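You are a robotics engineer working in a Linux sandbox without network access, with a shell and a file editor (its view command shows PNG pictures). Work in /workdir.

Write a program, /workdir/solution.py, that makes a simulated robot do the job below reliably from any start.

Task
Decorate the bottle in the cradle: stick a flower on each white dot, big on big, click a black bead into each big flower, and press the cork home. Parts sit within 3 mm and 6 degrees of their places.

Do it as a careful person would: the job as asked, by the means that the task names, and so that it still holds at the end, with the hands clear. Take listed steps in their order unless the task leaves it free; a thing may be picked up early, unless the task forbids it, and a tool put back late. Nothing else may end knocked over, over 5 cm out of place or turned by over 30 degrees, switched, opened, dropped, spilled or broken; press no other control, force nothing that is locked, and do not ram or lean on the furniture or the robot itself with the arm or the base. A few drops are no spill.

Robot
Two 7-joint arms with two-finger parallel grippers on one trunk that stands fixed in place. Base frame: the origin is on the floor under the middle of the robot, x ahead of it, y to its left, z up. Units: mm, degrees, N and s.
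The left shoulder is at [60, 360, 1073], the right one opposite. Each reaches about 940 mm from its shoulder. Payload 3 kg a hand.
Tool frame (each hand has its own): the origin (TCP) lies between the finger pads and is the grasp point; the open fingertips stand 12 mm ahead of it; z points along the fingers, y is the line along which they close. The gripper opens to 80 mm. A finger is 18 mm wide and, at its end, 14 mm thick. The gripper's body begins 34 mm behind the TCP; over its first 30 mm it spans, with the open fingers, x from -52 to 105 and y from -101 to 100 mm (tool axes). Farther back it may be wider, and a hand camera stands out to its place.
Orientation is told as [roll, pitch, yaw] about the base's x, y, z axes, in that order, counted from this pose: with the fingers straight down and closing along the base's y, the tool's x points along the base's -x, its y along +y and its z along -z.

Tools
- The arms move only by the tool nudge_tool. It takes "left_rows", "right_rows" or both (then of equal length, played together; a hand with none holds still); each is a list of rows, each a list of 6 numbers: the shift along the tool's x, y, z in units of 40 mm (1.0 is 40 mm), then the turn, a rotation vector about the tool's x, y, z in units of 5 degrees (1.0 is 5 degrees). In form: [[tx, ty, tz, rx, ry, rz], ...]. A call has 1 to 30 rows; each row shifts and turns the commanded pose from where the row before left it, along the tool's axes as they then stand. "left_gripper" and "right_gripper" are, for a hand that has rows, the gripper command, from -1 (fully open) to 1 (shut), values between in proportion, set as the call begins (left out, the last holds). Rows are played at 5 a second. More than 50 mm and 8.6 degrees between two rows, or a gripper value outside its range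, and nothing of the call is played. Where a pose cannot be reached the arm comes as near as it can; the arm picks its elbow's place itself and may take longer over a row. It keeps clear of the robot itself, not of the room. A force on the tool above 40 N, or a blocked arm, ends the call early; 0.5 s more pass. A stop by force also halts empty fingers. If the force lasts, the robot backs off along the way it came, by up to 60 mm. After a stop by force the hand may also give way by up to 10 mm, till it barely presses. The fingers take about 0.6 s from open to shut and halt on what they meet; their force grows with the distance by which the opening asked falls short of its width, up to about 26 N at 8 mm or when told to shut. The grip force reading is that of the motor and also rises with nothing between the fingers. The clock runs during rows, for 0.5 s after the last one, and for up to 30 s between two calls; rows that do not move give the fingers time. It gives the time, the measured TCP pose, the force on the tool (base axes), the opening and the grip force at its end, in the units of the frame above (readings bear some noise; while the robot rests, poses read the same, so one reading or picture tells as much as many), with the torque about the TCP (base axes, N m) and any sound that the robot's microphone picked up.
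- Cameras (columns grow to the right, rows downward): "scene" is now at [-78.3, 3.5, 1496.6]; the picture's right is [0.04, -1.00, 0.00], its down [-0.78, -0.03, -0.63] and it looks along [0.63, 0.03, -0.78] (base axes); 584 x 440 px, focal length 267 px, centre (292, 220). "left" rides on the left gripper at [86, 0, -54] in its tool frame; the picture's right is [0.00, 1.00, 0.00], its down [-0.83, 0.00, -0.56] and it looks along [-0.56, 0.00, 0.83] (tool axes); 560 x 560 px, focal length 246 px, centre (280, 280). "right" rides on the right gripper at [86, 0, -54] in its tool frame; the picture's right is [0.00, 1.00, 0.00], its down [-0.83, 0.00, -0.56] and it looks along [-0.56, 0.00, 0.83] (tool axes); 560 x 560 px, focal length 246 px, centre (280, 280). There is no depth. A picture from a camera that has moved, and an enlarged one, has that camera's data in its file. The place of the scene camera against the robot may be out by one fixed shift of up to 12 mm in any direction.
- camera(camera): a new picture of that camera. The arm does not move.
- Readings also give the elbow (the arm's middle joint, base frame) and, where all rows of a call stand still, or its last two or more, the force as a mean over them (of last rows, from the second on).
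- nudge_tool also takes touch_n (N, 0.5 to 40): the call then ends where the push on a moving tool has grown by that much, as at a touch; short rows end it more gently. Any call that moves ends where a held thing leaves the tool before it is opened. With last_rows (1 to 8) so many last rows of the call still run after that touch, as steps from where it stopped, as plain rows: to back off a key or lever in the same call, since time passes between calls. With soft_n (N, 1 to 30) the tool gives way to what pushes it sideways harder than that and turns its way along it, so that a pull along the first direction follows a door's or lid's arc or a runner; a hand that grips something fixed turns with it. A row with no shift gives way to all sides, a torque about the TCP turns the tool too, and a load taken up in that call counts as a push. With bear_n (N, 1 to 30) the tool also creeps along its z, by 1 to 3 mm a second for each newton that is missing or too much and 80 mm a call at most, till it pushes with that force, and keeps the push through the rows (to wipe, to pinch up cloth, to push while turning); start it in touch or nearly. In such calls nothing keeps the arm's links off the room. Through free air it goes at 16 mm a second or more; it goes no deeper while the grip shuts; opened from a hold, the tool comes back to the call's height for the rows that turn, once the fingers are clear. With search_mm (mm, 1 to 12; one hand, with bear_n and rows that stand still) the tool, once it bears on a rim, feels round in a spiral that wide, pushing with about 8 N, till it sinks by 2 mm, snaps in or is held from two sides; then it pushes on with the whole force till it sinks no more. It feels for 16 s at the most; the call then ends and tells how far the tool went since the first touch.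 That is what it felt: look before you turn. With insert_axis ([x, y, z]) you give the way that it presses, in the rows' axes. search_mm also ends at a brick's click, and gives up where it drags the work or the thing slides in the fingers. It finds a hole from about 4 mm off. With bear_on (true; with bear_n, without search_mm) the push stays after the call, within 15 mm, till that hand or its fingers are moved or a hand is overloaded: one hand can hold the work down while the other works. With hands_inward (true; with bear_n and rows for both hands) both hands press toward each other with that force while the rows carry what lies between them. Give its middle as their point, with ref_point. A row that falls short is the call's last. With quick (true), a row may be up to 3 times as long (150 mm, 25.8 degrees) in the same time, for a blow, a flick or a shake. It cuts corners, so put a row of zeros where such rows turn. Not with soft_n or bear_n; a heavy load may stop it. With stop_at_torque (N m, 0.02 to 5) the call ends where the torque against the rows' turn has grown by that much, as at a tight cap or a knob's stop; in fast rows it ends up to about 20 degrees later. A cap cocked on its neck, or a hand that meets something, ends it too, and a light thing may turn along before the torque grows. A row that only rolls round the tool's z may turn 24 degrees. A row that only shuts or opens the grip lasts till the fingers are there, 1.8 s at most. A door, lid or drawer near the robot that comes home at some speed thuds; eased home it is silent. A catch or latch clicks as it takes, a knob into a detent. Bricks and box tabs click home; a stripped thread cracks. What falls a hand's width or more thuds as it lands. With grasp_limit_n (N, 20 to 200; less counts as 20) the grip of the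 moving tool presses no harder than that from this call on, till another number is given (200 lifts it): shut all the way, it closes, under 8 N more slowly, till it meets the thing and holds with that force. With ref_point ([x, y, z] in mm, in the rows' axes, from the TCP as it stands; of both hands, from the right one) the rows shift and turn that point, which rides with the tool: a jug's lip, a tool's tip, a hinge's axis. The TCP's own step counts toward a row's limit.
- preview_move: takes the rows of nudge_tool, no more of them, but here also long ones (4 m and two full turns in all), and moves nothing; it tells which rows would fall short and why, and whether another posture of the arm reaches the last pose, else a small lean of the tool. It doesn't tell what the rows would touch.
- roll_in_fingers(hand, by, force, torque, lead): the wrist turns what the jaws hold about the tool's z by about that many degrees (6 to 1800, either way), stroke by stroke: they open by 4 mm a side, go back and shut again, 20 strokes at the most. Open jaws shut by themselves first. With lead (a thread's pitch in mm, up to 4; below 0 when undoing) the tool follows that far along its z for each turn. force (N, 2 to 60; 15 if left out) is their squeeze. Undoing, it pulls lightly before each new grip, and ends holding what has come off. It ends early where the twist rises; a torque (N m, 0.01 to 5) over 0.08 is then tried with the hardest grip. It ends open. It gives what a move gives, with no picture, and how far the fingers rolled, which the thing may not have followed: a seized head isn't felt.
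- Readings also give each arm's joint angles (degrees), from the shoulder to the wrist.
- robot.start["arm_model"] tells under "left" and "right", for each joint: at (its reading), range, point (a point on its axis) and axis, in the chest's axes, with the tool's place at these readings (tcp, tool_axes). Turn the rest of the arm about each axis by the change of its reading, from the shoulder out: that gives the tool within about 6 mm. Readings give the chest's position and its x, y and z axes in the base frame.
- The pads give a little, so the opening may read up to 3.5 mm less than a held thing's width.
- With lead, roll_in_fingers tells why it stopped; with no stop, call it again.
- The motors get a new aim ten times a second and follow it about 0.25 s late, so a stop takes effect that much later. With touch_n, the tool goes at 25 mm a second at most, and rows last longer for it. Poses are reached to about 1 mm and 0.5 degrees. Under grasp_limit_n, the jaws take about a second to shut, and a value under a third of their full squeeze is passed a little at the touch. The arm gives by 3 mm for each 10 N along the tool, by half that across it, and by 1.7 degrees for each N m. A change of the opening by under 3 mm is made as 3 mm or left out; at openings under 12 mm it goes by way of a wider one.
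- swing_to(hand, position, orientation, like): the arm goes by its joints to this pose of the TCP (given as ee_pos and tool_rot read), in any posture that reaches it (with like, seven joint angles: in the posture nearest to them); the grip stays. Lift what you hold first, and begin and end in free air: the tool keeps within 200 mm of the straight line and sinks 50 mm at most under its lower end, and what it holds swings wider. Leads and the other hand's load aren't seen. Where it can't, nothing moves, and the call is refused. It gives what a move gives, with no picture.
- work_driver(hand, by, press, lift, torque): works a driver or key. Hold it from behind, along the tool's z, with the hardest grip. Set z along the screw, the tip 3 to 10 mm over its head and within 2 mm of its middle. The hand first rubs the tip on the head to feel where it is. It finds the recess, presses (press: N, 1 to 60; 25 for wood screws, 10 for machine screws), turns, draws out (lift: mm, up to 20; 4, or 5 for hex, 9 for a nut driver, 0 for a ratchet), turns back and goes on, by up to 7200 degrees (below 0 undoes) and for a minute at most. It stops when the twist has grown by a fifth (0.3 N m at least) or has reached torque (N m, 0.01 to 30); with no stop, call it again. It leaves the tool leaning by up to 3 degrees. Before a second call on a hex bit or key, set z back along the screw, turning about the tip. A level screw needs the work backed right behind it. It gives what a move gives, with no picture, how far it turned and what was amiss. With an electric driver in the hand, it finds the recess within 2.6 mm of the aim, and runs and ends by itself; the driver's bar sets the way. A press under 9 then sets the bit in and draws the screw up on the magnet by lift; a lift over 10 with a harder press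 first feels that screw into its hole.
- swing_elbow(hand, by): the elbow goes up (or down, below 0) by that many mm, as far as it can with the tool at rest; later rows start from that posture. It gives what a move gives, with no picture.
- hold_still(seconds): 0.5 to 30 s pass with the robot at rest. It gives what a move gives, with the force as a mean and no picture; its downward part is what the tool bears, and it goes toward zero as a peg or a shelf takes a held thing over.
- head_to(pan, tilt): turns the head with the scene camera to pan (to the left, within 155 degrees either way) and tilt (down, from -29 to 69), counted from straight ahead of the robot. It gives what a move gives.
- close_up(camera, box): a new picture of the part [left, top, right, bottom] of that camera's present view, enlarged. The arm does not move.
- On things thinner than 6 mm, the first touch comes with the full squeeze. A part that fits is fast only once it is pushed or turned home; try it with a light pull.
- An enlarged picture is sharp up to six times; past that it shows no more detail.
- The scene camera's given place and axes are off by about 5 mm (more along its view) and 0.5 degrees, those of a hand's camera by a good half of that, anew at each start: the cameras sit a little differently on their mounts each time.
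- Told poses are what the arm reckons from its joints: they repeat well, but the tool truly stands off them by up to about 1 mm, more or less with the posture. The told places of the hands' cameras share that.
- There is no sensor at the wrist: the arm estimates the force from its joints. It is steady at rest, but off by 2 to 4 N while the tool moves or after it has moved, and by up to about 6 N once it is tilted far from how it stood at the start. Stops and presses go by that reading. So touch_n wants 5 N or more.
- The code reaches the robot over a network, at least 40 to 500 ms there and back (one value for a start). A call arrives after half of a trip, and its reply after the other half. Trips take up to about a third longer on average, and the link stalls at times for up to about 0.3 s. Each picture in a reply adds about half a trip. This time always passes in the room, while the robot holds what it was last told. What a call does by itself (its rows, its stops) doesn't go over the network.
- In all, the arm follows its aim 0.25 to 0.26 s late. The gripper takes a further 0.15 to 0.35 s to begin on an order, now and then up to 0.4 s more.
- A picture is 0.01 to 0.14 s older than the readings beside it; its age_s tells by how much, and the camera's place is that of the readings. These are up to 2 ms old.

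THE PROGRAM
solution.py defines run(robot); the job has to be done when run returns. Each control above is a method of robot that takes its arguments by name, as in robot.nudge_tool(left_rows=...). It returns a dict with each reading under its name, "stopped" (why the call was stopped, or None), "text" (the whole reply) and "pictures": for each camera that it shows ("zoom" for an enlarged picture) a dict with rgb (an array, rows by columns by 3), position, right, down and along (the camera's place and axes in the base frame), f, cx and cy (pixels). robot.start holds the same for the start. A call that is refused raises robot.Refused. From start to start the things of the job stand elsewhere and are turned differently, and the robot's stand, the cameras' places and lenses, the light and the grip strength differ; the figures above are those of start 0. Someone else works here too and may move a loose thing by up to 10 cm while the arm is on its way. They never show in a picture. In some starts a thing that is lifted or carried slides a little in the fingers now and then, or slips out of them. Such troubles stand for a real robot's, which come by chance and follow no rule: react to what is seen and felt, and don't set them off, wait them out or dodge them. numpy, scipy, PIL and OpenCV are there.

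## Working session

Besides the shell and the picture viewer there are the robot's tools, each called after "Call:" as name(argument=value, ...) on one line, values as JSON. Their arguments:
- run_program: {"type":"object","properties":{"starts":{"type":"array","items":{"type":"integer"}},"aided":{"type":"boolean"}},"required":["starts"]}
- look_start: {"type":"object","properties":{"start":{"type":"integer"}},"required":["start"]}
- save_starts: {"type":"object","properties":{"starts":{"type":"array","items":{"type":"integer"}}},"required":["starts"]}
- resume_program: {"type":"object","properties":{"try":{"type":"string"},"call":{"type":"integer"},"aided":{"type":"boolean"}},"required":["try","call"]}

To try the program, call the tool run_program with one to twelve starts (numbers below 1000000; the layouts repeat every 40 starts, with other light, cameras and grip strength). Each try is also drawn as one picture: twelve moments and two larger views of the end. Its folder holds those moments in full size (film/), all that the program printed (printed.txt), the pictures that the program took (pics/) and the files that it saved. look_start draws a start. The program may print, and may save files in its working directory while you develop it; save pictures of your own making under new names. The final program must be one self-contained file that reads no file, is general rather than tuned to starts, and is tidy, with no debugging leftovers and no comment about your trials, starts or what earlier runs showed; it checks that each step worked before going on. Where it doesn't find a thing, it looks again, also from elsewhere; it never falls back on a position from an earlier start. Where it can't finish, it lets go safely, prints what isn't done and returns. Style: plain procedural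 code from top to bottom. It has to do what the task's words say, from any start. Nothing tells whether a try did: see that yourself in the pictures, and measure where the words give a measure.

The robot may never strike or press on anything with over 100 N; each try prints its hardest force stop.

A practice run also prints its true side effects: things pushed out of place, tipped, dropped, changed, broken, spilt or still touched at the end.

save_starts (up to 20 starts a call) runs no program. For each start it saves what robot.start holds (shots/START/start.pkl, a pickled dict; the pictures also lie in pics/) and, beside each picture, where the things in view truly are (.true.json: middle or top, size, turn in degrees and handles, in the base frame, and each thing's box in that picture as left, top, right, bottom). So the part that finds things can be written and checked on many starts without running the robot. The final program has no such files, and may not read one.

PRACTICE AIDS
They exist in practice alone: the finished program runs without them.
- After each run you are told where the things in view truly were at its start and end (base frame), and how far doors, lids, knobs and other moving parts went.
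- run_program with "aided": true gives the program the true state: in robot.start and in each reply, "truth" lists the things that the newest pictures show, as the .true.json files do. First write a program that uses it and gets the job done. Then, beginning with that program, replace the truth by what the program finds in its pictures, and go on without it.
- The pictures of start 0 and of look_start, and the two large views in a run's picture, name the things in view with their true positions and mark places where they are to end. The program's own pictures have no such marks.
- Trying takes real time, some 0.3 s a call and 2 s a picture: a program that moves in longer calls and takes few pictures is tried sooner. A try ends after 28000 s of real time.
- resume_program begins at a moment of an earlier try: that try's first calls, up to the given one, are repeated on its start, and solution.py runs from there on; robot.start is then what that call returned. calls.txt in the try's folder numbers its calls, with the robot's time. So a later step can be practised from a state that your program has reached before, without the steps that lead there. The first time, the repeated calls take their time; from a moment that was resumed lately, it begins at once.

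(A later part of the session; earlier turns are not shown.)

```bash
cd /workdir; ls; wc -l src/*.py dev/*.py; cat mk.sh; cat src/a_head.py src/b_motion.py
```

```text
__pycache__
dev
lib.py
mk.sh
mont.py
pics
pk.py
runs
shots
solution.py
src
src_v1
start0
sv.py
t1.py
t10.py
t11.py
t12.py
t13.py
t14.py
t15.py
t16.py
t17.py
t18.py
t19.py
t2.py
t20.py
t3.py
t4.py
t5.py
t6.py
t7.py
t8.py
t9.py
tab.py
    63 src/a_head.py
   346 src/b_motion.py
   127 src/c_vision.py
    79 src/d_shapes.py
   154 src/e_bottle.py
   124 src/f_parts.py
   207 src/g_find.py
   178 src/h_plan.py
   204 src/i_act.py
   234 src/j_job.py
    36 dev/base.py
    31 dev/ex1.py
    17 dev/ex10.py
    36 dev/ex11.py
    40 dev/ex12.py
    51 dev/ex13.py
    69 dev/ex14.py
    18 dev/ex2.py
    22 dev/ex3.py
    31 dev/ex4.py
    37 dev/ex5.py
    16 dev/ex6.py
    56 dev/ex7.py
     9 dev/ex8.py
     9 dev/ex9.py
    11 dev/full.py
     8 dev/h5.py
    44 dev/tools.py
  2257 total
#!/bin/bash
cd /workdir; cat src/[a-j]_*.py dev/tools.py dev/$1.py > solution.py; python3 -m pyflakes solution.py 2>/dev/null; python3 -m py_compile solution.py
"""Decorate the bottle in the cradle: flowers on the dots, beads in the big flowers, cork home.

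Units are mm, degrees, N and s. A tool pose is [x, y, z, roll, pitch, yaw] in the base frame,
with the yaw counted on past half a turn, as the wrist winds up. The bench frame has its origin
in the middle of the bottle, u from the neck to the bottom, v to the back of the table, z up.
"""
import cv2
import numpy as np
from scipy.linalg import block_diag
from scipy.optimize import least_squares
from scipy.spatial.transform import Rotation

HANDS = ("left", "right")
UP = np.array([0.0, 0.0, 1.0])
STILL = [0.0] * 6
FINGERS_DOWN = np.diag([-1.0, 1.0, -1.0])
SHOULDERS = {"left": np.array([60, 360, 1073]), "right": np.array([60, -360, 1073])}
PARKED = {"left": [330, 480, 1130, 0, 0, 0], "right": [330, -480, 1130, 0, 0, 0]}

# The hand, in the tool frame.
CAMERA_PLACE = np.array([86.0, 0.0, -54.0])
CAMERA_SIGHT = np.array([-0.562, 0.0, 0.827])
PAD_NOTCHES = np.array([[8.75, 0.0, 3.4], [0.0, 0.0, -5.35]])
PAD_HALF_WIDTH = 9.0
FINGERTIP = 12.0

# The work, in the bench frame. An obstacle is a column: u from, u to, v from, v to, how far
# it reaches out beyond that, and its top.
BOTTLE_TOP = 22.0
BOARD_TOP = -22.0
TABLE_TOP = -31.0
MOUTH = -102.5
TABLE = [-2000, 2000, -2000, 2000, 0, TABLE_TOP]
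BOARD = [-272, 328, -150, 90, 0, BOARD_TOP]
SHEET = [155, 305, -105, 45, 0, BOARD_TOP + 1.5]
RACK = [-242, -112, -120, -90, 0, -14]
BOTTLE = [[-25, 73, -22, 22, 30, 15], [-25, 75, -22, 22, 24, BOTTLE_TOP],
          [-92, -55, -19, 19, 0, 19], [MOUTH, -92, -14, 14, 0, 15]]
CRADLE = [-18, 82, -65, 65, 0, -6]
END_STOP = [103, 118, -40, 40, 0, 2]
GROUND = [TABLE, BOARD, SHEET, RACK, CRADLE, END_STOP] + BOTTLE
CORK_REST = [-236, -203, -16, 25, 0, -17]
CLUTTER = [[100, 460, 140, 900, 0, 135], [-400, 900, 225, 900, 0, 45], [-345, -95, 285, 900, 0, 280],
           [570, 900, 90, 900, 0, 100], [-900, -380, 120, 900, 0, 230]]
FIXTURES = GROUND + [CORK_REST] + CLUTTER
WORK_AREA = [[-310, 530, -178, 130, 0, 0], [-310, 100, 130, 190, 0, 0]]

FAMILY = {"big": "flower", "small": "flower", "bead": "bead", "cork": "cork"}
NAMES = {"big": "big flower", "small": "small flower", "bead": "bead", "cork": "cork"}
# How far below its origin a part bears on its seat, and how far short of it the grip may leave it.
SHOULDER = {"big": 4.5, "small": 4.5, "bead": 3.9, "cork": 9.5}
MAY_STOP_SHORT = {"big": 0.1, "small": 0.1, "bead": 3.2, "cork": 6.0}
# Half the length and half the width of the patch where a pad touches a part.
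CONTACT = {"big": (3.3, 5), "small": (3.3, 3.2), "bead": (3.3, 1.5), "cork": (7, 4)}
SURE = 1.3

state = {}


class Trouble(Exception):
    """A step did not work out."""


# ---------------------------------------------------------------- geometry

def unit(vector):
    return vector / np.linalg.norm(vector, axis=-1, keepdims=True)


def turn(rotation_vector):
    """Rotation matrix of a rotation vector in degrees."""
    return Rotation.from_rotvec(rotation_vector, degrees=True).as_matrix()


def angle_between(a, b):
    return np.degrees(np.arccos(np.clip(unit(a) @ unit(b), -1, 1)))


def cheapest(costs, count):
    """The places of the lowest costs, leaving out the infinite ones."""
    return [k for k in np.argsort(costs)[:count] if np.isfinite(costs[k])]


def axes_of(poses):
    """Tool axes, as columns, of one pose or of a list of poses."""
    angles = np.asarray(poses, float)[..., 3:]
    return Rotation.from_euler("xyz", angles, degrees=True).as_matrix() @ FINGERS_DOWN


def angles_of(axes):
    """Roll, pitch and yaw of tool axes."""
    turned = axes @ FINGERS_DOWN
    return np.degrees(np.stack([np.arctan2(turned[..., 2, 1], turned[..., 2, 2]),
                                -np.arcsin(turned[..., 2, 0].clip(-1, 1)),
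                                np.arctan2(turned[..., 1, 0], turned[..., 0, 0])], -1))


def pose_with(point, in_tool, roll, pitch, yaw):
    """The pose with these angles that brings a point of the tool frame to a point in the room."""
    pose = np.array([0, 0, 0, roll, pitch, yaw], float)
    pose[:3] = point - axes_of(pose) @ in_tool
    return pose


def shifted(pose, shift):
    return np.asarray(pose, float) + np.r_[shift, 0, 0, 0]


def to_bench(points):
    return (points - state["bench"]["centre"]) @ state["bench"]["axes"]


def from_bench(points):
    return np.asarray(points, float) @ state["bench"]["axes"].T + state["bench"]["centre"]


def path_through(poses, step, swing):
    """Poses along straight legs, at most `step` mm and `swing` degrees apart."""
    path = [np.asarray(poses[0], float)]
    for goal in poses[1:]:
        leg = goal - path[-1]
        count = np.ceil(max(np.linalg.norm(leg[:3]) / step, np.linalg.norm(leg[3:]) / swing))
        path += list(np.linspace(path[-1], goal, int(count) + 1)[1:])


# ---------------------------------------------------------------- reach and clearance

def arm_chain(hand, joints):
    """Joint points, joint axes, TCP and tool axes for rows of joint angles."""
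    start = state["robot"].start
    model = start["arm_model"][hand]
    axes = np.tile(np.array(start["chest axes"]).T, (len(joints), 1, 1))
    origin = np.tile(start["chest position"], (len(joints), 1))
    points, lines = [], []
    for k, (point, axis) in enumerate(zip(model["point"], model["axis"])):
        points.append(axes @ point + origin)
        lines.append(axes @ axis)
        axes = axes @ turn(np.outer(joints[:, k] - model["at"][k], axis))
        origin = points[-1] - axes @ point
    tool_axes = Rotation.from_matrix(np.array(model["tool_axes"]).T).as_matrix()
    return np.stack(points, 1), np.stack(lines, 1), axes @ model["tcp"] + origin, axes @ tool_axes


def strain(hand, poses):
    """How awkward each pose is for the arm: near 0 when easy, infinite when out of reach."""
    start = state["robot"].start
    model = start["arm_model"][hand]
    low, high = np.array(model["range"]).T
    low[3] = 38
    middle, half = (low + high) / 2, (high - low) / 2
    first = np.r_[start[hand + "_ee_pos"], start[hand + "_tool_rot"]]
    joints = np.tile(model["at"], (len(poses), 1))
    for share in np.r_[np.linspace(0.05, 1, 20), np.ones(12)]:
        aim = first + share * (poses - first)
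        points, lines, tcp, axes = arm_chain(hand, joints)
        twist = Rotation.from_matrix(axes_of(aim) @ axes.transpose(0, 2, 1)).as_rotvec()
        error = np.c_[(aim[:, :3] - tcp) / 300, twist]
        slopes = np.concatenate([np.cross(lines, tcp[:, None] - points) / 300, lines], 2)
        inverse = slopes @ np.linalg.inv(slopes.transpose(0, 2, 1) @ slopes + 1e-3 * np.eye(6))
        relax = -0.25 * ((joints - middle) / half) ** 9
        error_left = error - np.einsum("njk,nj->nk", slopes, relax)
        change = np.degrees(relax + np.einsum("njk,nk->nj", inverse, error_left))
        joints = np.clip(joints + np.clip(change, -25, 25), low, high)
    slack = np.minimum(joints - low, high - joints).min(1)
    wrist = to_bench(points[:, 4])[:, None]
    fine = (np.abs(error).max(1) < 0.01) & (slack > 6) & (gap_to(wrist, FIXTURES)[:, 0] > 70)
    return np.where(fine, 12 / slack.clip(1), np.inf)


def block(xs, ys, zs, radius):
    """Balls (x, y, z, radius) on a grid."""
    return np.stack(np.meshgrid(xs, ys, zs, [radius]), -1).reshape(-1, 4)


def fingertips(opening):
    """The ends of the fingers as balls without a radius, in the tool frame."""
    across = np.outer([-1, 1], opening / 2 + np.array([0, 7, 14])).ravel()
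    return block(np.linspace(-1, 1, 5) * PAD_HALF_WIDTH, across, [FINGERTIP, 4, -4], 0)


def hand_balls(opening):
    """The hand as balls in the tool frame."""
    roots = np.outer([-1, 1], opening / 2 + np.array([8, 21])).ravel()
    across = np.linspace(-96, 96, 17)
    return np.vstack([
        fingertips(opening),
        block([-6, 6], roots, [-20, -29], 8),
        block([-13, 0, 13], across, [-41], 11),
        block([-22, 22], across, [-56, -74, -92], 14),
        block([-47, -35], [-14, 0, 14], [-53, -69, -85], 13),
        block([95], [0], [-68], 26),
        block([50, 70], [0], [-80], 19),
        block([0], [0], [-135, -175, -215], 60),
        block([50], [50], [-135], 38)])


def gap_beside(points, column):
    """Level distance from points of the bench frame to a column, below 0 within it."""
    u0, u1, v0, v1, beyond, _ = column
    u = np.maximum(u0 - points[..., 0], points[..., 0] - u1)
    v = np.maximum(v0 - points[..., 1], points[..., 1] - v1)
    return np.hypot(u.clip(0), v.clip(0)) + np.maximum(u, v).clip(max=0) - beyond


def gap_to(points, columns):
    """Distance from points of the bench frame to the nearest column, below 0 inside one."""
    nearest = np.full(points.shape[:-1], np.inf)
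    for column in columns:
        beside, above = gap_beside(points, column), points[..., 2] - column[5]
        gap = np.hypot(beside.clip(0), above.clip(0)) + np.maximum(beside, above).clip(max=0)
        nearest = np.minimum(nearest, gap)
    return nearest


def ground_under(points, columns, margin=0):
    """The highest top of the columns that lie under points of the bench frame."""
    return np.max([np.where(gap_beside(points, column) <= margin, column[5], -np.inf)
                   for column in columns], 0)


def screened(points, eye):
    """Which points the bottle, its cradle or the board hide from an eye."""
    sights = unit(eye - points)[..., None, :] * np.array([3, 7, 12, 18, 25, 33, 45, 60])[:, None]
    return gap_to(to_bench(points[..., None, :] + sights), GROUND[1:]).min(-1) < -1.2


def carried(poses, points):
    """Points of the tool frame in the room, for each pose."""
    poses = np.asarray(poses)
    return points @ np.swapaxes(axes_of(poses), -1, -2) + poses[..., None, :3]


def clearance(poses, opening, columns):
    """The least gap between the hand and the columns, for each pose."""
    balls = hand_balls(opening)
    return (gap_to(to_bench(carried(poses, balls[:, :3])), columns) - balls[:, 3]).min(1)


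def fitted():
    """The parts that are in their seats."""
    return [seat["part"] for seat in state["seats"] if seat["part"]]


def obstacles(but=None):
    """The fixtures and a round column for every known part, but for the one named."""
    columns = list(FIXTURES)
    for part in state["loose"] + fitted():
        if part is not but and part["sure"] > SURE:
            points = to_bench(points_of(part))
            u, v, _ = (points.min(0) + points.max(0)) / 2
            columns.append([u, u, v, v, np.hypot(*(points[:, :2] - [u, v]).T).max(), points[:, 2].max()])
    return columns


# ---------------------------------------------------------------- moving

def note(reply, hand=None, yaw_near=0.0):
    """Keep the readings of a reply."""
    for side in HANDS:
        arm = state[side]
        pose = np.r_[reply[side + "_ee_pos"], reply[side + "_tool_rot"]]
        near = yaw_near if side == hand else arm["pose"][5]
        pose[5] += 360 * round((near - pose[5]) / 360)
        arm["pose"] = pose
        arm["opening"] = reply[side + "_opening"]
        arm["force"] = np.array(reply[side + "_wrist_force"])
    state["snapped"] |= "snap" in str(reply.get("heard"))


def rows_along(path):
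    axes = axes_of(path)
    shifts = np.einsum("nji,nj->ni", axes[:-1], np.diff(path[:, :3], axis=0))
    turns = Rotation.from_matrix(axes[:-1].transpose(0, 2, 1) @ axes[1:]).as_rotvec(degrees=True)
    return np.c_[shifts / 40, turns / 5].tolist()


def play(hand, rows, yaw_near=None, opening=None, **options):
    """One call of nudge_tool. Tells why it stopped early, or None."""
    if opening is not None:
        options[hand + "_gripper"] = float(np.clip(1 - opening / 40, -1, 1))
    reply = state["robot"].nudge_tool(**{hand + "_rows": rows}, **options)
    note(reply, hand, state[hand]["pose"][5] if yaw_near is None else yaw_near)
    heard(reply)  # DEV
    return reply["stopped"]


def go(hand, poses, step=40, **options):
    """Move through the poses along straight legs. Tells why it stopped early, or None."""
    path = path_through([state[hand]["pose"]] + list(poses), step, 8)
    for first in range(0, len(path) - 1, 28):
        piece = path[first:first + 29]
        piece[0] = state[hand]["pose"] if first == 0 else piece[0]
        rest = [STILL] * 2 if first + 29 >= len(path) else []
        stopped = play(hand, rows_along(piece) + rest, piece[:, 5].mean(), **options)
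        if stopped:
            return stopped
    return None


def set_opening(hand, opening):
    play(hand, [STILL] * 4, opening=opening)


def in_reach(hand, poses):
    """Ask the robot whether it can follow these legs from where it stands."""
    path = path_through([state[hand]["pose"]] + list(poses), 150, 25)
    if len(path) > 31:
        path = path_through([state[hand]["pose"]] + list(poses), 400, 60)
    try:
        reply = state["robot"].preview_move(**{hand + "_rows": rows_along(path)})
    except state["robot"].Refused:
        return False
    WHY.append(' '.join(reply["text"].split())[:260])  # DEV
    return "every row is in reach" in reply["text"]


def route(hand, goal, opening, drawn_in):
    """Legs to a pose, as low over the obstacles as is safe, or None.

    On the way the hand is drawn in toward its shoulder by so many mm, where it turns freely;
    a hand that holds a part stays over the table.
    """
    start, columns = state[hand]["pose"], obstacles()
    ends = clearance(np.array([start, goal]), opening, columns).min()
    for level in (-100, 20, 55, 80, 110, 150, 210, 280):
        legs = [shifted(pose, UP * max(0, from_bench(UP * level)[2] - pose[2]))
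                for pose in (start, goal)]
        if drawn_in:
            ways = [shifted(pose, drawn_in * unit((SHOULDERS[hand] - pose[:3]) * [1, 1, 0]))
                    for pose in legs]
            if state[hand]["held"]:
                ways = [np.r_[from_bench(np.maximum(to_bench(way[:3]), [-260, -135, -99])), way[3:]]
                        for way in ways]
            legs[1:1] = ways
        if clearance(path_through(legs, 12, 6), opening, columns).min() > 14:
            whole = path_through([start] + legs + [goal], 12, 6)
            if clearance(whole, opening, columns).min() > min(ends, 3) - 1:
                return legs + [goal]
    return None


def move(hand, poses, **options):
    """Move through the poses, where nothing should stop the hand."""
    stopped = go(hand, poses, **options)
    if stopped:
        raise Trouble(f"the {hand} arm was stopped: {stopped}")


def travel(hand, goal, opening=None, then=()):
    """Go to a pose over the obstacles, if it and the poses after it can be reached."""
    arm = state[hand]
    for drawn_in in (0, 90, 200, -100):
        legs = route(hand, goal, max(arm["opening"], opening or 0), drawn_in)
        WHY[:] = ['no route']  # DEV
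        if legs and in_reach(hand, legs + list(then)):
            move(hand, legs, opening=opening)
            if np.abs(goal - arm["pose"]).max() > 1.5:
                move(hand, [goal])
            if np.abs(goal - arm["pose"]).max() >= 3: print('    x missed', (goal - arm["pose"]).round(1))  # DEV
            return np.abs(goal - arm["pose"]).max() < 3
        print('    x', hand, drawn_in, arm["pose"].round().astype(int), goal.round().astype(int), WHY[-1])  # DEV
    return False


def effort(hand, poses):
    """A cost for the way from where the hand stands to each pose."""
    change = poses - state[hand]["pose"]
    return np.linalg.norm(change[:, :3], axis=1) / 600 + np.linalg.norm(change[:, 3:], axis=1) / 200


def park(hand):
    """Take the hand up and back to its own side, out of the other one's way."""
    goal = np.array(PARKED[hand], float)
    for _ in range(3):
        pose = state[hand]["pose"]
        if np.abs(goal - pose).max() < 10:
            return
        raised = shifted(pose, UP * np.clip(980 - pose[2], 0, 120))
        inward = np.r_[450, pose[1], max(raised[2], 1050), 0, 0, pose[5] / 2]
        ways = [[raised, inward, goal], [raised, goal], [inward, goal], [goal]]
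        way = next((way for way in ways if in_reach(hand, way)), ways[0])
        go(hand, way)
    if np.abs(goal - state[hand]["pose"]).max() > 10:
        raise Trouble(f"the {hand} arm did not get out of the way")


def other_hand(hand):
    return HANDS[1 - HANDS.index(hand)]


def follow(bottle):
    """Carry the seats and the parts in them along to where the bottle now lies."""
    old, state["bottle"] = state["bottle"], bottle
    change = bottle["axes"] @ old["axes"].T
    for thing in state["seats"] + fitted():
        thing["centre"] = bottle["centre"] + change @ (thing["centre"] - old["centre"])
        thing["axes"] = change @ thing["axes"]


def make_room_for(hand):
    """Park the other hand, and go by this one's own measure of the bench."""
    park(other_hand(hand))
    state["busy"] = hand
    own = state[hand].get("bench", state["bench"])
    follow(dict(state["bottle"], centre=state["bottle"]["centre"] + own["centre"] - state["bench"]["centre"]))
    state["bench"] = own
```

```bash
cd /workdir; cat src/h_plan.py src/i_act.py
```

```text
# ---------------------------------------------------------------- planning

def in_hand(part, pose):
    """A part of the room in the frame of the tool."""
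    axes = axes_of(pose)
    return dict(part, centre=(part["centre"] - pose[:3]) @ axes, axes=axes.T @ part["axes"])


def in_room(held, pose):
    axes = axes_of(pose)
    return dict(held, centre=pose[:3] + axes @ held["centre"], axes=axes @ held["axes"])


def width_of(held):
    return np.ptp(points_of(held)[:, 1])


def shortfall(kind, centres, axes):
    """How far short of its seat a held part must stay to keep the fingertips off the work."""
    corners = block([-PAD_HALF_WIDTH, PAD_HALF_WIDTH], [0], [FINGERTIP, -6], 0)[:, :3]
    ahead = (centres * axes).sum(-1) - (axes @ corners.T).min(-1)
    return np.maximum(0, ahead - SHOULDER[kind] + 0.7)


def wound(poses):
    """The poses at each winding of the wrist, and for each the row that it came from."""
    poses = np.c_[poses[:, :5], (poses[:, 5] + 180) % 360 - 180]
    every = np.vstack([poses + [0, 0, 0, 0, 0, turns * 360] for turns in (0, -1, 1)])
    keep = np.abs(every[:, 5]) < 275
    return every[keep], np.tile(np.arange(len(poses)), 3)[keep]


def pose_costs(hand, poses, openings, columns):
    """What speaks against each pose: nearness of obstacles, strain, and the way there."""
    costs = np.full(len(poses), np.inf)
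    for opening in np.unique(openings):
        rows = np.flatnonzero(np.broadcast_to(openings, len(poses)) == opening)
        rows = rows[clearance(poses[rows], opening, columns) > 0.2]
        if len(rows):
            gaps = clearance(poses[rows] + np.r_[4 * UP, 0, 0, 0], opening, columns)
            costs[rows] = 3 * np.exp(-gaps / 2)
    free = np.isfinite(costs)
    if free.any():
        costs[free] += strain(hand, poses[free]) + effort(hand, poses[free]) / 4
    return costs


def grips(hand, part, to_fit):
    """Poses in which the fingers would hold the part, with an opening and a cost for each.

    A grip `to_fit` has to be square to the part and to leave its lower end free.
    """
    kind, axis = part["kind"], part["axes"][:, 2]
    across = part["axes"][:, 0] if abs(axis[2]) > 0.98 else np.cross(UP, axis)
    first = np.degrees(np.arctan2(across[1], across[0])) - 90
    rolls = (0, -10, 10, -20, 20, -30, 30) if kind == "cork" else (0,)
    angles = np.array([[0, 0, 0, roll, pitch, first + yaw] for roll in rolls
                       for pitch in range(-35, 51, 5) for yaw in range(0, 360, 9)])
    skew = np.degrees(np.arcsin(np.abs(axes_of(angles)[:, :, 1] @ axis).clip(0, 1)))
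    keep = skew < (10 if to_fit else 91 if kind == "bead" else 35)
    angles, skew = angles[keep], skew[keep]
    axes = axes_of(angles)
    spans = np.einsum("pi,ni->np", points_of(part) - part["centre"], axes[:, :, 1])
    widths = np.ptp(spans, axis=1)
    openings = np.ceil(widths / 2) * 2 + 5
    middles = part["centre"] + axes[:, :, 1] * (spans.max(1) + spans.min(1))[:, None] / 2
    forward = unit(np.cross(axes[:, :, 1], UP))
    columns = [column for column in obstacles(part) if gap_beside(to_bench(part["centre"]), column) < 60]
    tips = np.array([np.vstack([fingertips(opening), fingertips(width - 1)])[:, :3]
                     for opening, width in zip(openings, widths)]) @ axes.transpose(0, 2, 1)
    lying = np.einsum("nij,i->nj", axes, axis)
    patch = block(*[size * np.array([-1, 0, 1]) for size in CONTACT[kind]], [0], 0)[:, :2]
    patch = (patch[:, :1] * lying[:, None, ::2]
             + patch[:, 1:] * unit(lying[:, None, 2::-2] * [1, -1] + 1e-9))
    best, poses = np.full(len(angles), np.inf), angles.copy()
    for offset in np.arange(-7.5, 8, 1.5):
        places = middles - axes[:, :, 2] * (2 if kind == "cork" else 5) + forward * offset
        points = to_bench(places[:, None] + tips)
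        least = (ground_under(points, columns, 1.2) + 0.7 - points[..., 2]).max(1).clip(0)
        for lift in (0, 0.7, 1.5, 2.5):
            lifted = places + np.outer(least + lift, UP)
            centres = np.einsum("nij,ni->nj", axes, part["centre"] - lifted)
            touches = centres[:, None, ::2] + patch
            margins = np.minimum(PAD_HALF_WIDTH - np.abs(touches[..., 0]), FINGERTIP - touches[..., 1])
            hold = np.clip(margins / 3 + 0.5, 0, 1).mean(1)
            short = shortfall(kind, centres, lying) * to_fit
            costs = 6 * (1 - hold) + 0.02 * np.abs(centres[:, 0]) + 0.6 * short + 0.05 * lift
            costs[(hold < 0.4) | (short > MAY_STOP_SHORT[kind] - 0.05)] = np.inf
            poses[costs < best, :3] = lifted[costs < best]
            best = np.minimum(best, costs)
    best += np.minimum(skew, 25) / 6 + np.abs(angles[:, 3]) / 15 + np.abs(angles[:, 4]) / 60
    if FAMILY[kind] == "flower":
        best += 1.5 * (widths - widths.min()) / (0.045 * widths.min())
    poses, rows = wound(poses[np.isfinite(best)])
    best, openings = best[np.isfinite(best)][rows], openings[np.isfinite(best)][rows]
    for side, pose in state["tried"]:
        best += (side == hand) * (0.7 + 2 * (np.abs(poses - pose).max(1) < 25))
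    return poses, openings, best + pose_costs(hand, poses, openings, obstacles(part))


def poses_about(centre, axis, point, pointing):
    """Poses, all round an axis of the room, that lay a point and a line of the tool on it."""
    first = Rotation.align_vectors([axis], [pointing])[0].as_matrix()
    axes = turn(np.outer(np.arange(0, 360, 6), axis)) @ first
    poses = np.c_[centre - axes @ point, angles_of(axes)]
    return wound(poses[(np.abs(poses[:, 3]) < 45) & (np.abs(poses[:, 4]) < 83)])[0]


def seatings(hand, held, seat, but=None, slack=0.8):
    """Poses in which the held part would sit in its seat, with a cost for each."""
    kind, pointing = held["kind"], unit(held["axes"][:, 2] * [1, 0, 1])
    short = shortfall(kind, held["centre"], pointing)
    outward = seat["axes"][:, 2]
    poses = poses_about(seat["centre"] + outward * (SHOULDER[kind] + short), outward, held["centre"], pointing)
    costs = pose_costs(hand, poses + np.r_[slack * outward, 0, 0, 0], width_of(held) + 4, obstacles(but))
    return poses, costs + np.abs(poses[:, 3]) / 15


def layings(hand, held, but=None):
    """Poses that would lay the held part on a free spot of the board, ready for a better grip."""
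    columns = [column for column in obstacles(but) if column not in (TABLE, BOARD, SHEET)]
    spots = block(np.arange(-180, 281, 20), np.arange(-100, 41, 20), [BOARD_TOP], 0)[:, :3]
    room = np.min([gap_beside(spots, column) for column in columns], 0)
    room = np.minimum(room, 25 + np.abs(gap_beside(spots, SHEET)))
    handy = np.abs(np.linalg.norm(from_bench(spots) - SHOULDERS[hand], axis=1) - 680)
    shared = np.max([np.linalg.norm(from_bench(spots) - place, axis=1) for place in SHOULDERS.values()], 0)
    spot = spots[np.argmax(6 * room.clip(max=50) - handy / 2 - (shared - 780).clip(0))]
    spot = from_bench([spot[0], spot[1], ground_under(spot, GROUND)])
    poses = np.array([pose_with(spot, held["centre"], 0, pitch, yaw)
                      for pitch in range(-35, 51, 5) for yaw in range(-260, 261, 20)])
    bottoms = carried(poses, points_of(held))[..., 2].min(1)
    lowest = np.minimum(bottoms, carried(poses, fingertips(30)[:, :3])[..., 2].min(1))
    poses[:, 2] += spot[2] + 0.8 - lowest
    axes = axes_of(poses) @ held["axes"][:, 2]
    tilts = angle_between(axes, UP)
    if FAMILY[held["kind"]] == "flower":
        costs = np.where(tilts < 35, tilts / 15, 6 + np.abs(tilts - 88) / 8)
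    else:
        way = from_bench([-1, 0, 0]) - from_bench([0, 0, 0]) if held["kind"] == "cork" else SHOULDERS[hand] - spot
        costs = np.abs(tilts - 90) / 10 + angle_between(axes * [1, 1, 0] + 1e-9, way * [1, 1, 0]) / 40
    costs += (bottoms - lowest) / 3
    rows = cheapest(costs, 150)
    return poses[rows], costs[rows] + pose_costs(hand, poses[rows], width_of(held) + 8, obstacles(but))


def touchings(hand, point, direction, columns):
    """Poses in which the shut fingertips would bear on a point, best first, each with its tip."""
    found = []
    for lean in (0, -15, 15, -30, 30, 45, 60, 75, -60, -75):
        pointing = turn([0, lean, 0]) @ UP
        tip = np.array([PAD_HALF_WIDTH * np.sign(lean), 0, FINGERTIP])
        poses = poses_about(point - direction, direction, tip, pointing)
        if len(poses):
            costs = pose_costs(hand, poses, 0, columns) + abs(lean) / 30 + np.abs(poses[:, 3]) / 15
            found += [(cost, pose, tip) for cost, pose in zip(costs, poses)]
    return [found[k][1:] for k in cheapest([way[0] for way in found], 15)]


def plans(part, seat):
    """Ways to pick a part up, best first: to fit it in a seat or, with none, to lay it down anew."""
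    found = []
    for hand in seat["hands"] if seat else state["hands"]:
        poses, openings, costs = grips(hand, part, seat is not None)
        onward = {}
        for k in cheapest(costs, 300):
            if len(found) > 5 and costs[k] > sorted(plan["cost"] for plan in found)[5]:
                break
            held = in_hand(part, poses[k])
            lean = round(np.degrees(np.arctan2(*held["axes"][::2, 2])) / 5)
            if lean not in onward:
                ends = seatings(hand, held, seat, part) if seat else layings(hand, held, part)
                onward[lean] = ends[1].min(initial=np.inf)
            if np.isfinite(onward[lean]):
                found.append({"hand": hand, "pose": poses[k], "opening": openings[k],
                              "cost": costs[k] + onward[lean]})
    return sorted(found, key=lambda plan: plan["cost"])


# ---------------------------------------------------------------- handling

def creep(hand, pose, touch):
    """Move slowly to a pose. Tells whether something was touched on the way."""
    stopped = go(hand, [pose], step=1.5, touch_n=touch)
    if stopped and "as much as was asked" not in stopped:
        raise Trouble(f"the {hand} arm was stopped: {stopped}")
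    return bool(stopped)


def rise(hand, height=25):
    """Lift the hand straight up."""
    move(hand, [shifted(state[hand]["pose"], UP * height)], step=12)


def let_go(hand):
    """Open the fingers a little, leave the part where it is, and lift the hand off it."""
    arm = state[hand]
    arm["held"] = None
    set_opening(hand, arm["opening"] + 7)
    rise(hand)


def check_grip(hand):
    held = state[hand]["held"]
    if state[hand]["opening"] < 0.6 * np.ptp(np.vstack(SHAPES[held["kind"]]), axis=0).min() + 2:
        state[hand]["held"] = None
        raise Trouble(f"the {NAMES[held['kind']]} is not between the fingers")


def pick(part, plan):
    """Take a part as planned. Tells whether the hand could get there."""
    hand, pose = plan["hand"], plan["pose"]
    make_room_for(hand)
    if not travel(hand, shifted(pose, UP * 30), plan["opening"] + 8, [pose]):
        return False
    seen = fit_part(part, [close_up(hand, part["centre"], 32)], (3, 3, 0.5, 1, 1, 3))
    log('hover', seen)  # DEV
    forget(part)
    state["tried"].append((hand, pose))
    if not seen["shown"]:
        seen = part
    elif seen["match"] < 0.55 * part["match"]:
        raise Trouble(f"the {NAMES[part['kind']]} is no longer where it was")
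    pose = shifted(pose, seen["centre"] - part["centre"])
    move(hand, [shifted(pose, UP * 14)], opening=plan["opening"])
    move(hand, [shifted(pose, UP * 6)], step=4)
    if creep(hand, pose, 7) and state[hand]["pose"][2] > pose[2] + 2:
        raise Trouble(f"the fingers did not get round the {NAMES[part['kind']]}")
    held = in_hand(seen, state[hand]["pose"])
    print('   at grip', (state[hand]["pose"] - pose).round(1))  # DEV
    play(hand, [STILL] * 6, opening=0)
    state[hand]["held"] = dict(held, centre=held["centre"] * [1, 0, 1])
    check_grip(hand)
    rise(hand)
    check_grip(hand)
    return True


def lay_down(hand):
    """Lay the held part on a free spot of the board."""
    make_room_for(hand)
    held = state[hand]["held"]
    poses, costs = layings(hand, held)
    for k in cheapest(costs, 12):
        if travel(hand, shifted(poses[k], UP * 20), then=[poses[k]]):
            check_grip(hand)
            move(hand, [shifted(poses[k], UP * 6)], step=5)
            creep(hand, poses[k], 6)
            laid = in_room(held, state[hand]["pose"])
            let_go(hand)
            state["loose"].append({"kind": held["kind"], "centre": laid["centre"], "axes": laid["axes"], "sure": 2})
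            return state["loose"][-1]
    raise Trouble(f"there is no way to lay the {NAMES[held['kind']]} down")


def fetch(seat):
    """Get a part into a grip from which it fits a seat, laying it down anew where needed."""
    kind, near = seat["kind"], seat["centre"]
    for _ in range(6):
        part = find(kind, near)
        state["last seen"] = part["centre"]
        for plan in plans(part, seat)[:6]:
            log('plan', part, plan)  # DEV
            if pick(part, plan):
                return plan["hand"]
        for plan in plans(part, None)[:8]:
            log('stage', part, plan)  # DEV
            if pick(part, plan):
                near = state["last seen"] = lay_down(plan["hand"])["centre"]
                break
        else:
            raise Trouble(f"the {NAMES[kind]} cannot be gripped where it lies")
    raise Trouble(f"the {NAMES[kind]} would not lie well for a grip")


def held_as_seen(held, view):
    """How a view shows the held part to sit between the pads, which keep it square to them."""
    tool, closing = axes_of(view["pose"]), np.array([0, 1, 0])
    pointing = unit(held["axes"][:, 2] * [1, 0, 1])
    square = Rotation.align_vectors([pointing], [held["axes"][:, 2]])[0].as_matrix() @ held["axes"]
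    sight = unit(held["centre"] * [1, 0, 1] - CAMERA_PLACE)
    axes = block_diag(*[tool @ np.c_[np.cross(closing, line), closing, line] for line in (sight, pointing)])
    spins = [0] if held["kind"] in HEADS else [0, -20, 20]
    fits = []
    for slide, tip, spin, _ in block([0, -2.5, 2.5], [0, -15, 15], spins, 0):
        guess = dict(held, centre=held["centre"] + slide * np.cross(closing, sight), gripped=True,
                     axes=turn(closing * tip) @ turn(pointing * spin) @ square)
        fits.append(fit_part(in_room(guess, view["pose"]), [view], (2, 0.3, 0.08, 0.3, 3, 10), axes,
                             (2, 1.6, 1.2, 0.8, 0.6)))
    best = max(fits, key=lambda fit: fit["match"] - 0.004 * angle_between(fit["axes"][:, 2], tool @ pointing))
    return dict(best, gripped=False)


def look_at_held(hand):
    """Measure again how the held part sits between the pads."""
    arm = state[hand]
    check_grip(hand)
    held = arm["held"]
    view = close_up(hand, in_room(held, arm["pose"])["centre"], 4 + 0.8 * np.ptp(points_of(held), axis=0).max())
    dump('held', view, held=held)  # DEV
    seen = held_as_seen(held, view)
    log('held', seen, was=held, now=in_hand(seen, arm["pose"]))  # DEV
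    if seen["match"] < 0.45:
        raise Trouble(f"the {NAMES[held['kind']]} does not sit well in the fingers")
    arm["held"] = in_hand(seen, arm["pose"])


def seated(hand, seat, like):
    """The pose, nearest in its angles to a given one, that has the held part in its seat."""
    held, outward = state[hand]["held"], seat["axes"][:, 2]
    pointing = unit(held["axes"][:, 2] * [1, 0, 1])
    tool = axes_of(like)
    tool = Rotation.align_vectors([outward], [tool @ pointing])[0].as_matrix() @ tool
    angles = angles_of(tool)
    angles[2] += 360 * round((like[5] - angles[2]) / 360)
    height = SHOULDER[held["kind"]] + shortfall(held["kind"], held["centre"], pointing)
    return pose_with(seat["centre"] + outward * height, held["centre"], *angles)


def bring(hand, seat):
    """Carry the held part to where the camera sees it and its seat. Gives the seated pose."""
    poses, costs = seatings(hand, state[hand]["held"], seat, slack=2)
    outward = seat["axes"][:, 2]
    for k in cheapest(costs, 15):
        over = shifted(poses[k], outward * 22)
        aside = np.cross(axes_of(over)[:, 1], UP) * (22 + 0.4 * max(0, over[4] - 30))
        hover = shifted(over, aside if outward[2] > 0.5 else 10 * outward + 6 * UP)
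        if travel(hand, hover, then=[over, poses[k]]):
            look_at_held(hand)
            return poses[k]
    raise Trouble(f"the {hand} hand cannot bring the {NAMES[seat['kind']]} to its place")


def bear(hand, direction, force, travel_limit):
    """Move along a line, step by step, till the hand pushes with a force or something snaps.

    The hand gives way to side forces.
    """
    arm = state[hand]
    axes, start, snapped = axes_of(arm["pose"]), arm["pose"][:3], state["snapped"]
    for _ in range(25):
        felt = arm["force"] - arm["idle force"]
        missing = force + felt @ direction
        print('     push %.1f' % ((arm["pose"][:3] - start) @ direction), arm["pose"][:3].round(1), felt.round(1), state['snapped'])  # DEV
        if abs(missing) < 2 or abs((arm["pose"][:3] - start) @ direction) > travel_limit:
            return
        last = state["snapped"] and not snapped
        sideways = felt - direction * (felt @ direction)
        step = direction * np.clip(missing / 2.8, -4, 3) + np.clip(sideways / 12, -0.6, 0.6)
        if play(hand, [[*(step @ axes / 80), 0, 0, 0]] * 2 + [STILL] * 2) or last:
            return


def press(hand, point, direction, force, seconds, but=None):
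    """Press on a point with the shut fingertips. Gives how far past the point they came."""
    arm = state[hand]
    for pose, tip in touchings(hand, point, direction, obstacles(but)):
        if travel(hand, shifted(pose, -14 * direction), 0, [pose]):
            move(hand, [shifted(pose, -5 * direction)], step=3)
            arm["idle force"] = arm["force"]
            print('   press pose', pose.round(1))  # DEV
            if not creep(hand, shifted(pose, 9 * direction), 6):
                raise Trouble("the fingertips met nothing to press on")
            bear(hand, direction, force, 25)
            note(state["robot"].hold_still(seconds=seconds))
            reached = arm["pose"][:3]
            move(hand, [shifted(arm["pose"], -14 * direction)], step=4)
            move(hand, [shifted(pose, -14 * direction)], step=8)
            return (reached + axes_of(pose) @ tip - point) @ direction
    raise Trouble(f"the {hand} hand cannot reach the place to press")


def brace(hand):
    """Stand the shut fingers just behind the end stop of the cradle, so the board cannot slide."""
    along = state["bench"]["axes"][:, 0]
    for pose, _ in touchings(hand, from_bench([END_STOP[1] + 2, 0, -10]), -along, obstacles()):
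        if travel(hand, shifted(pose, 8 * along), 0, [pose]):
            print('   brace', pose.round())  # DEV
            creep(hand, pose, 6)
            return
    raise Trouble(f"the {hand} hand cannot reach the end stop of the cradle")
```

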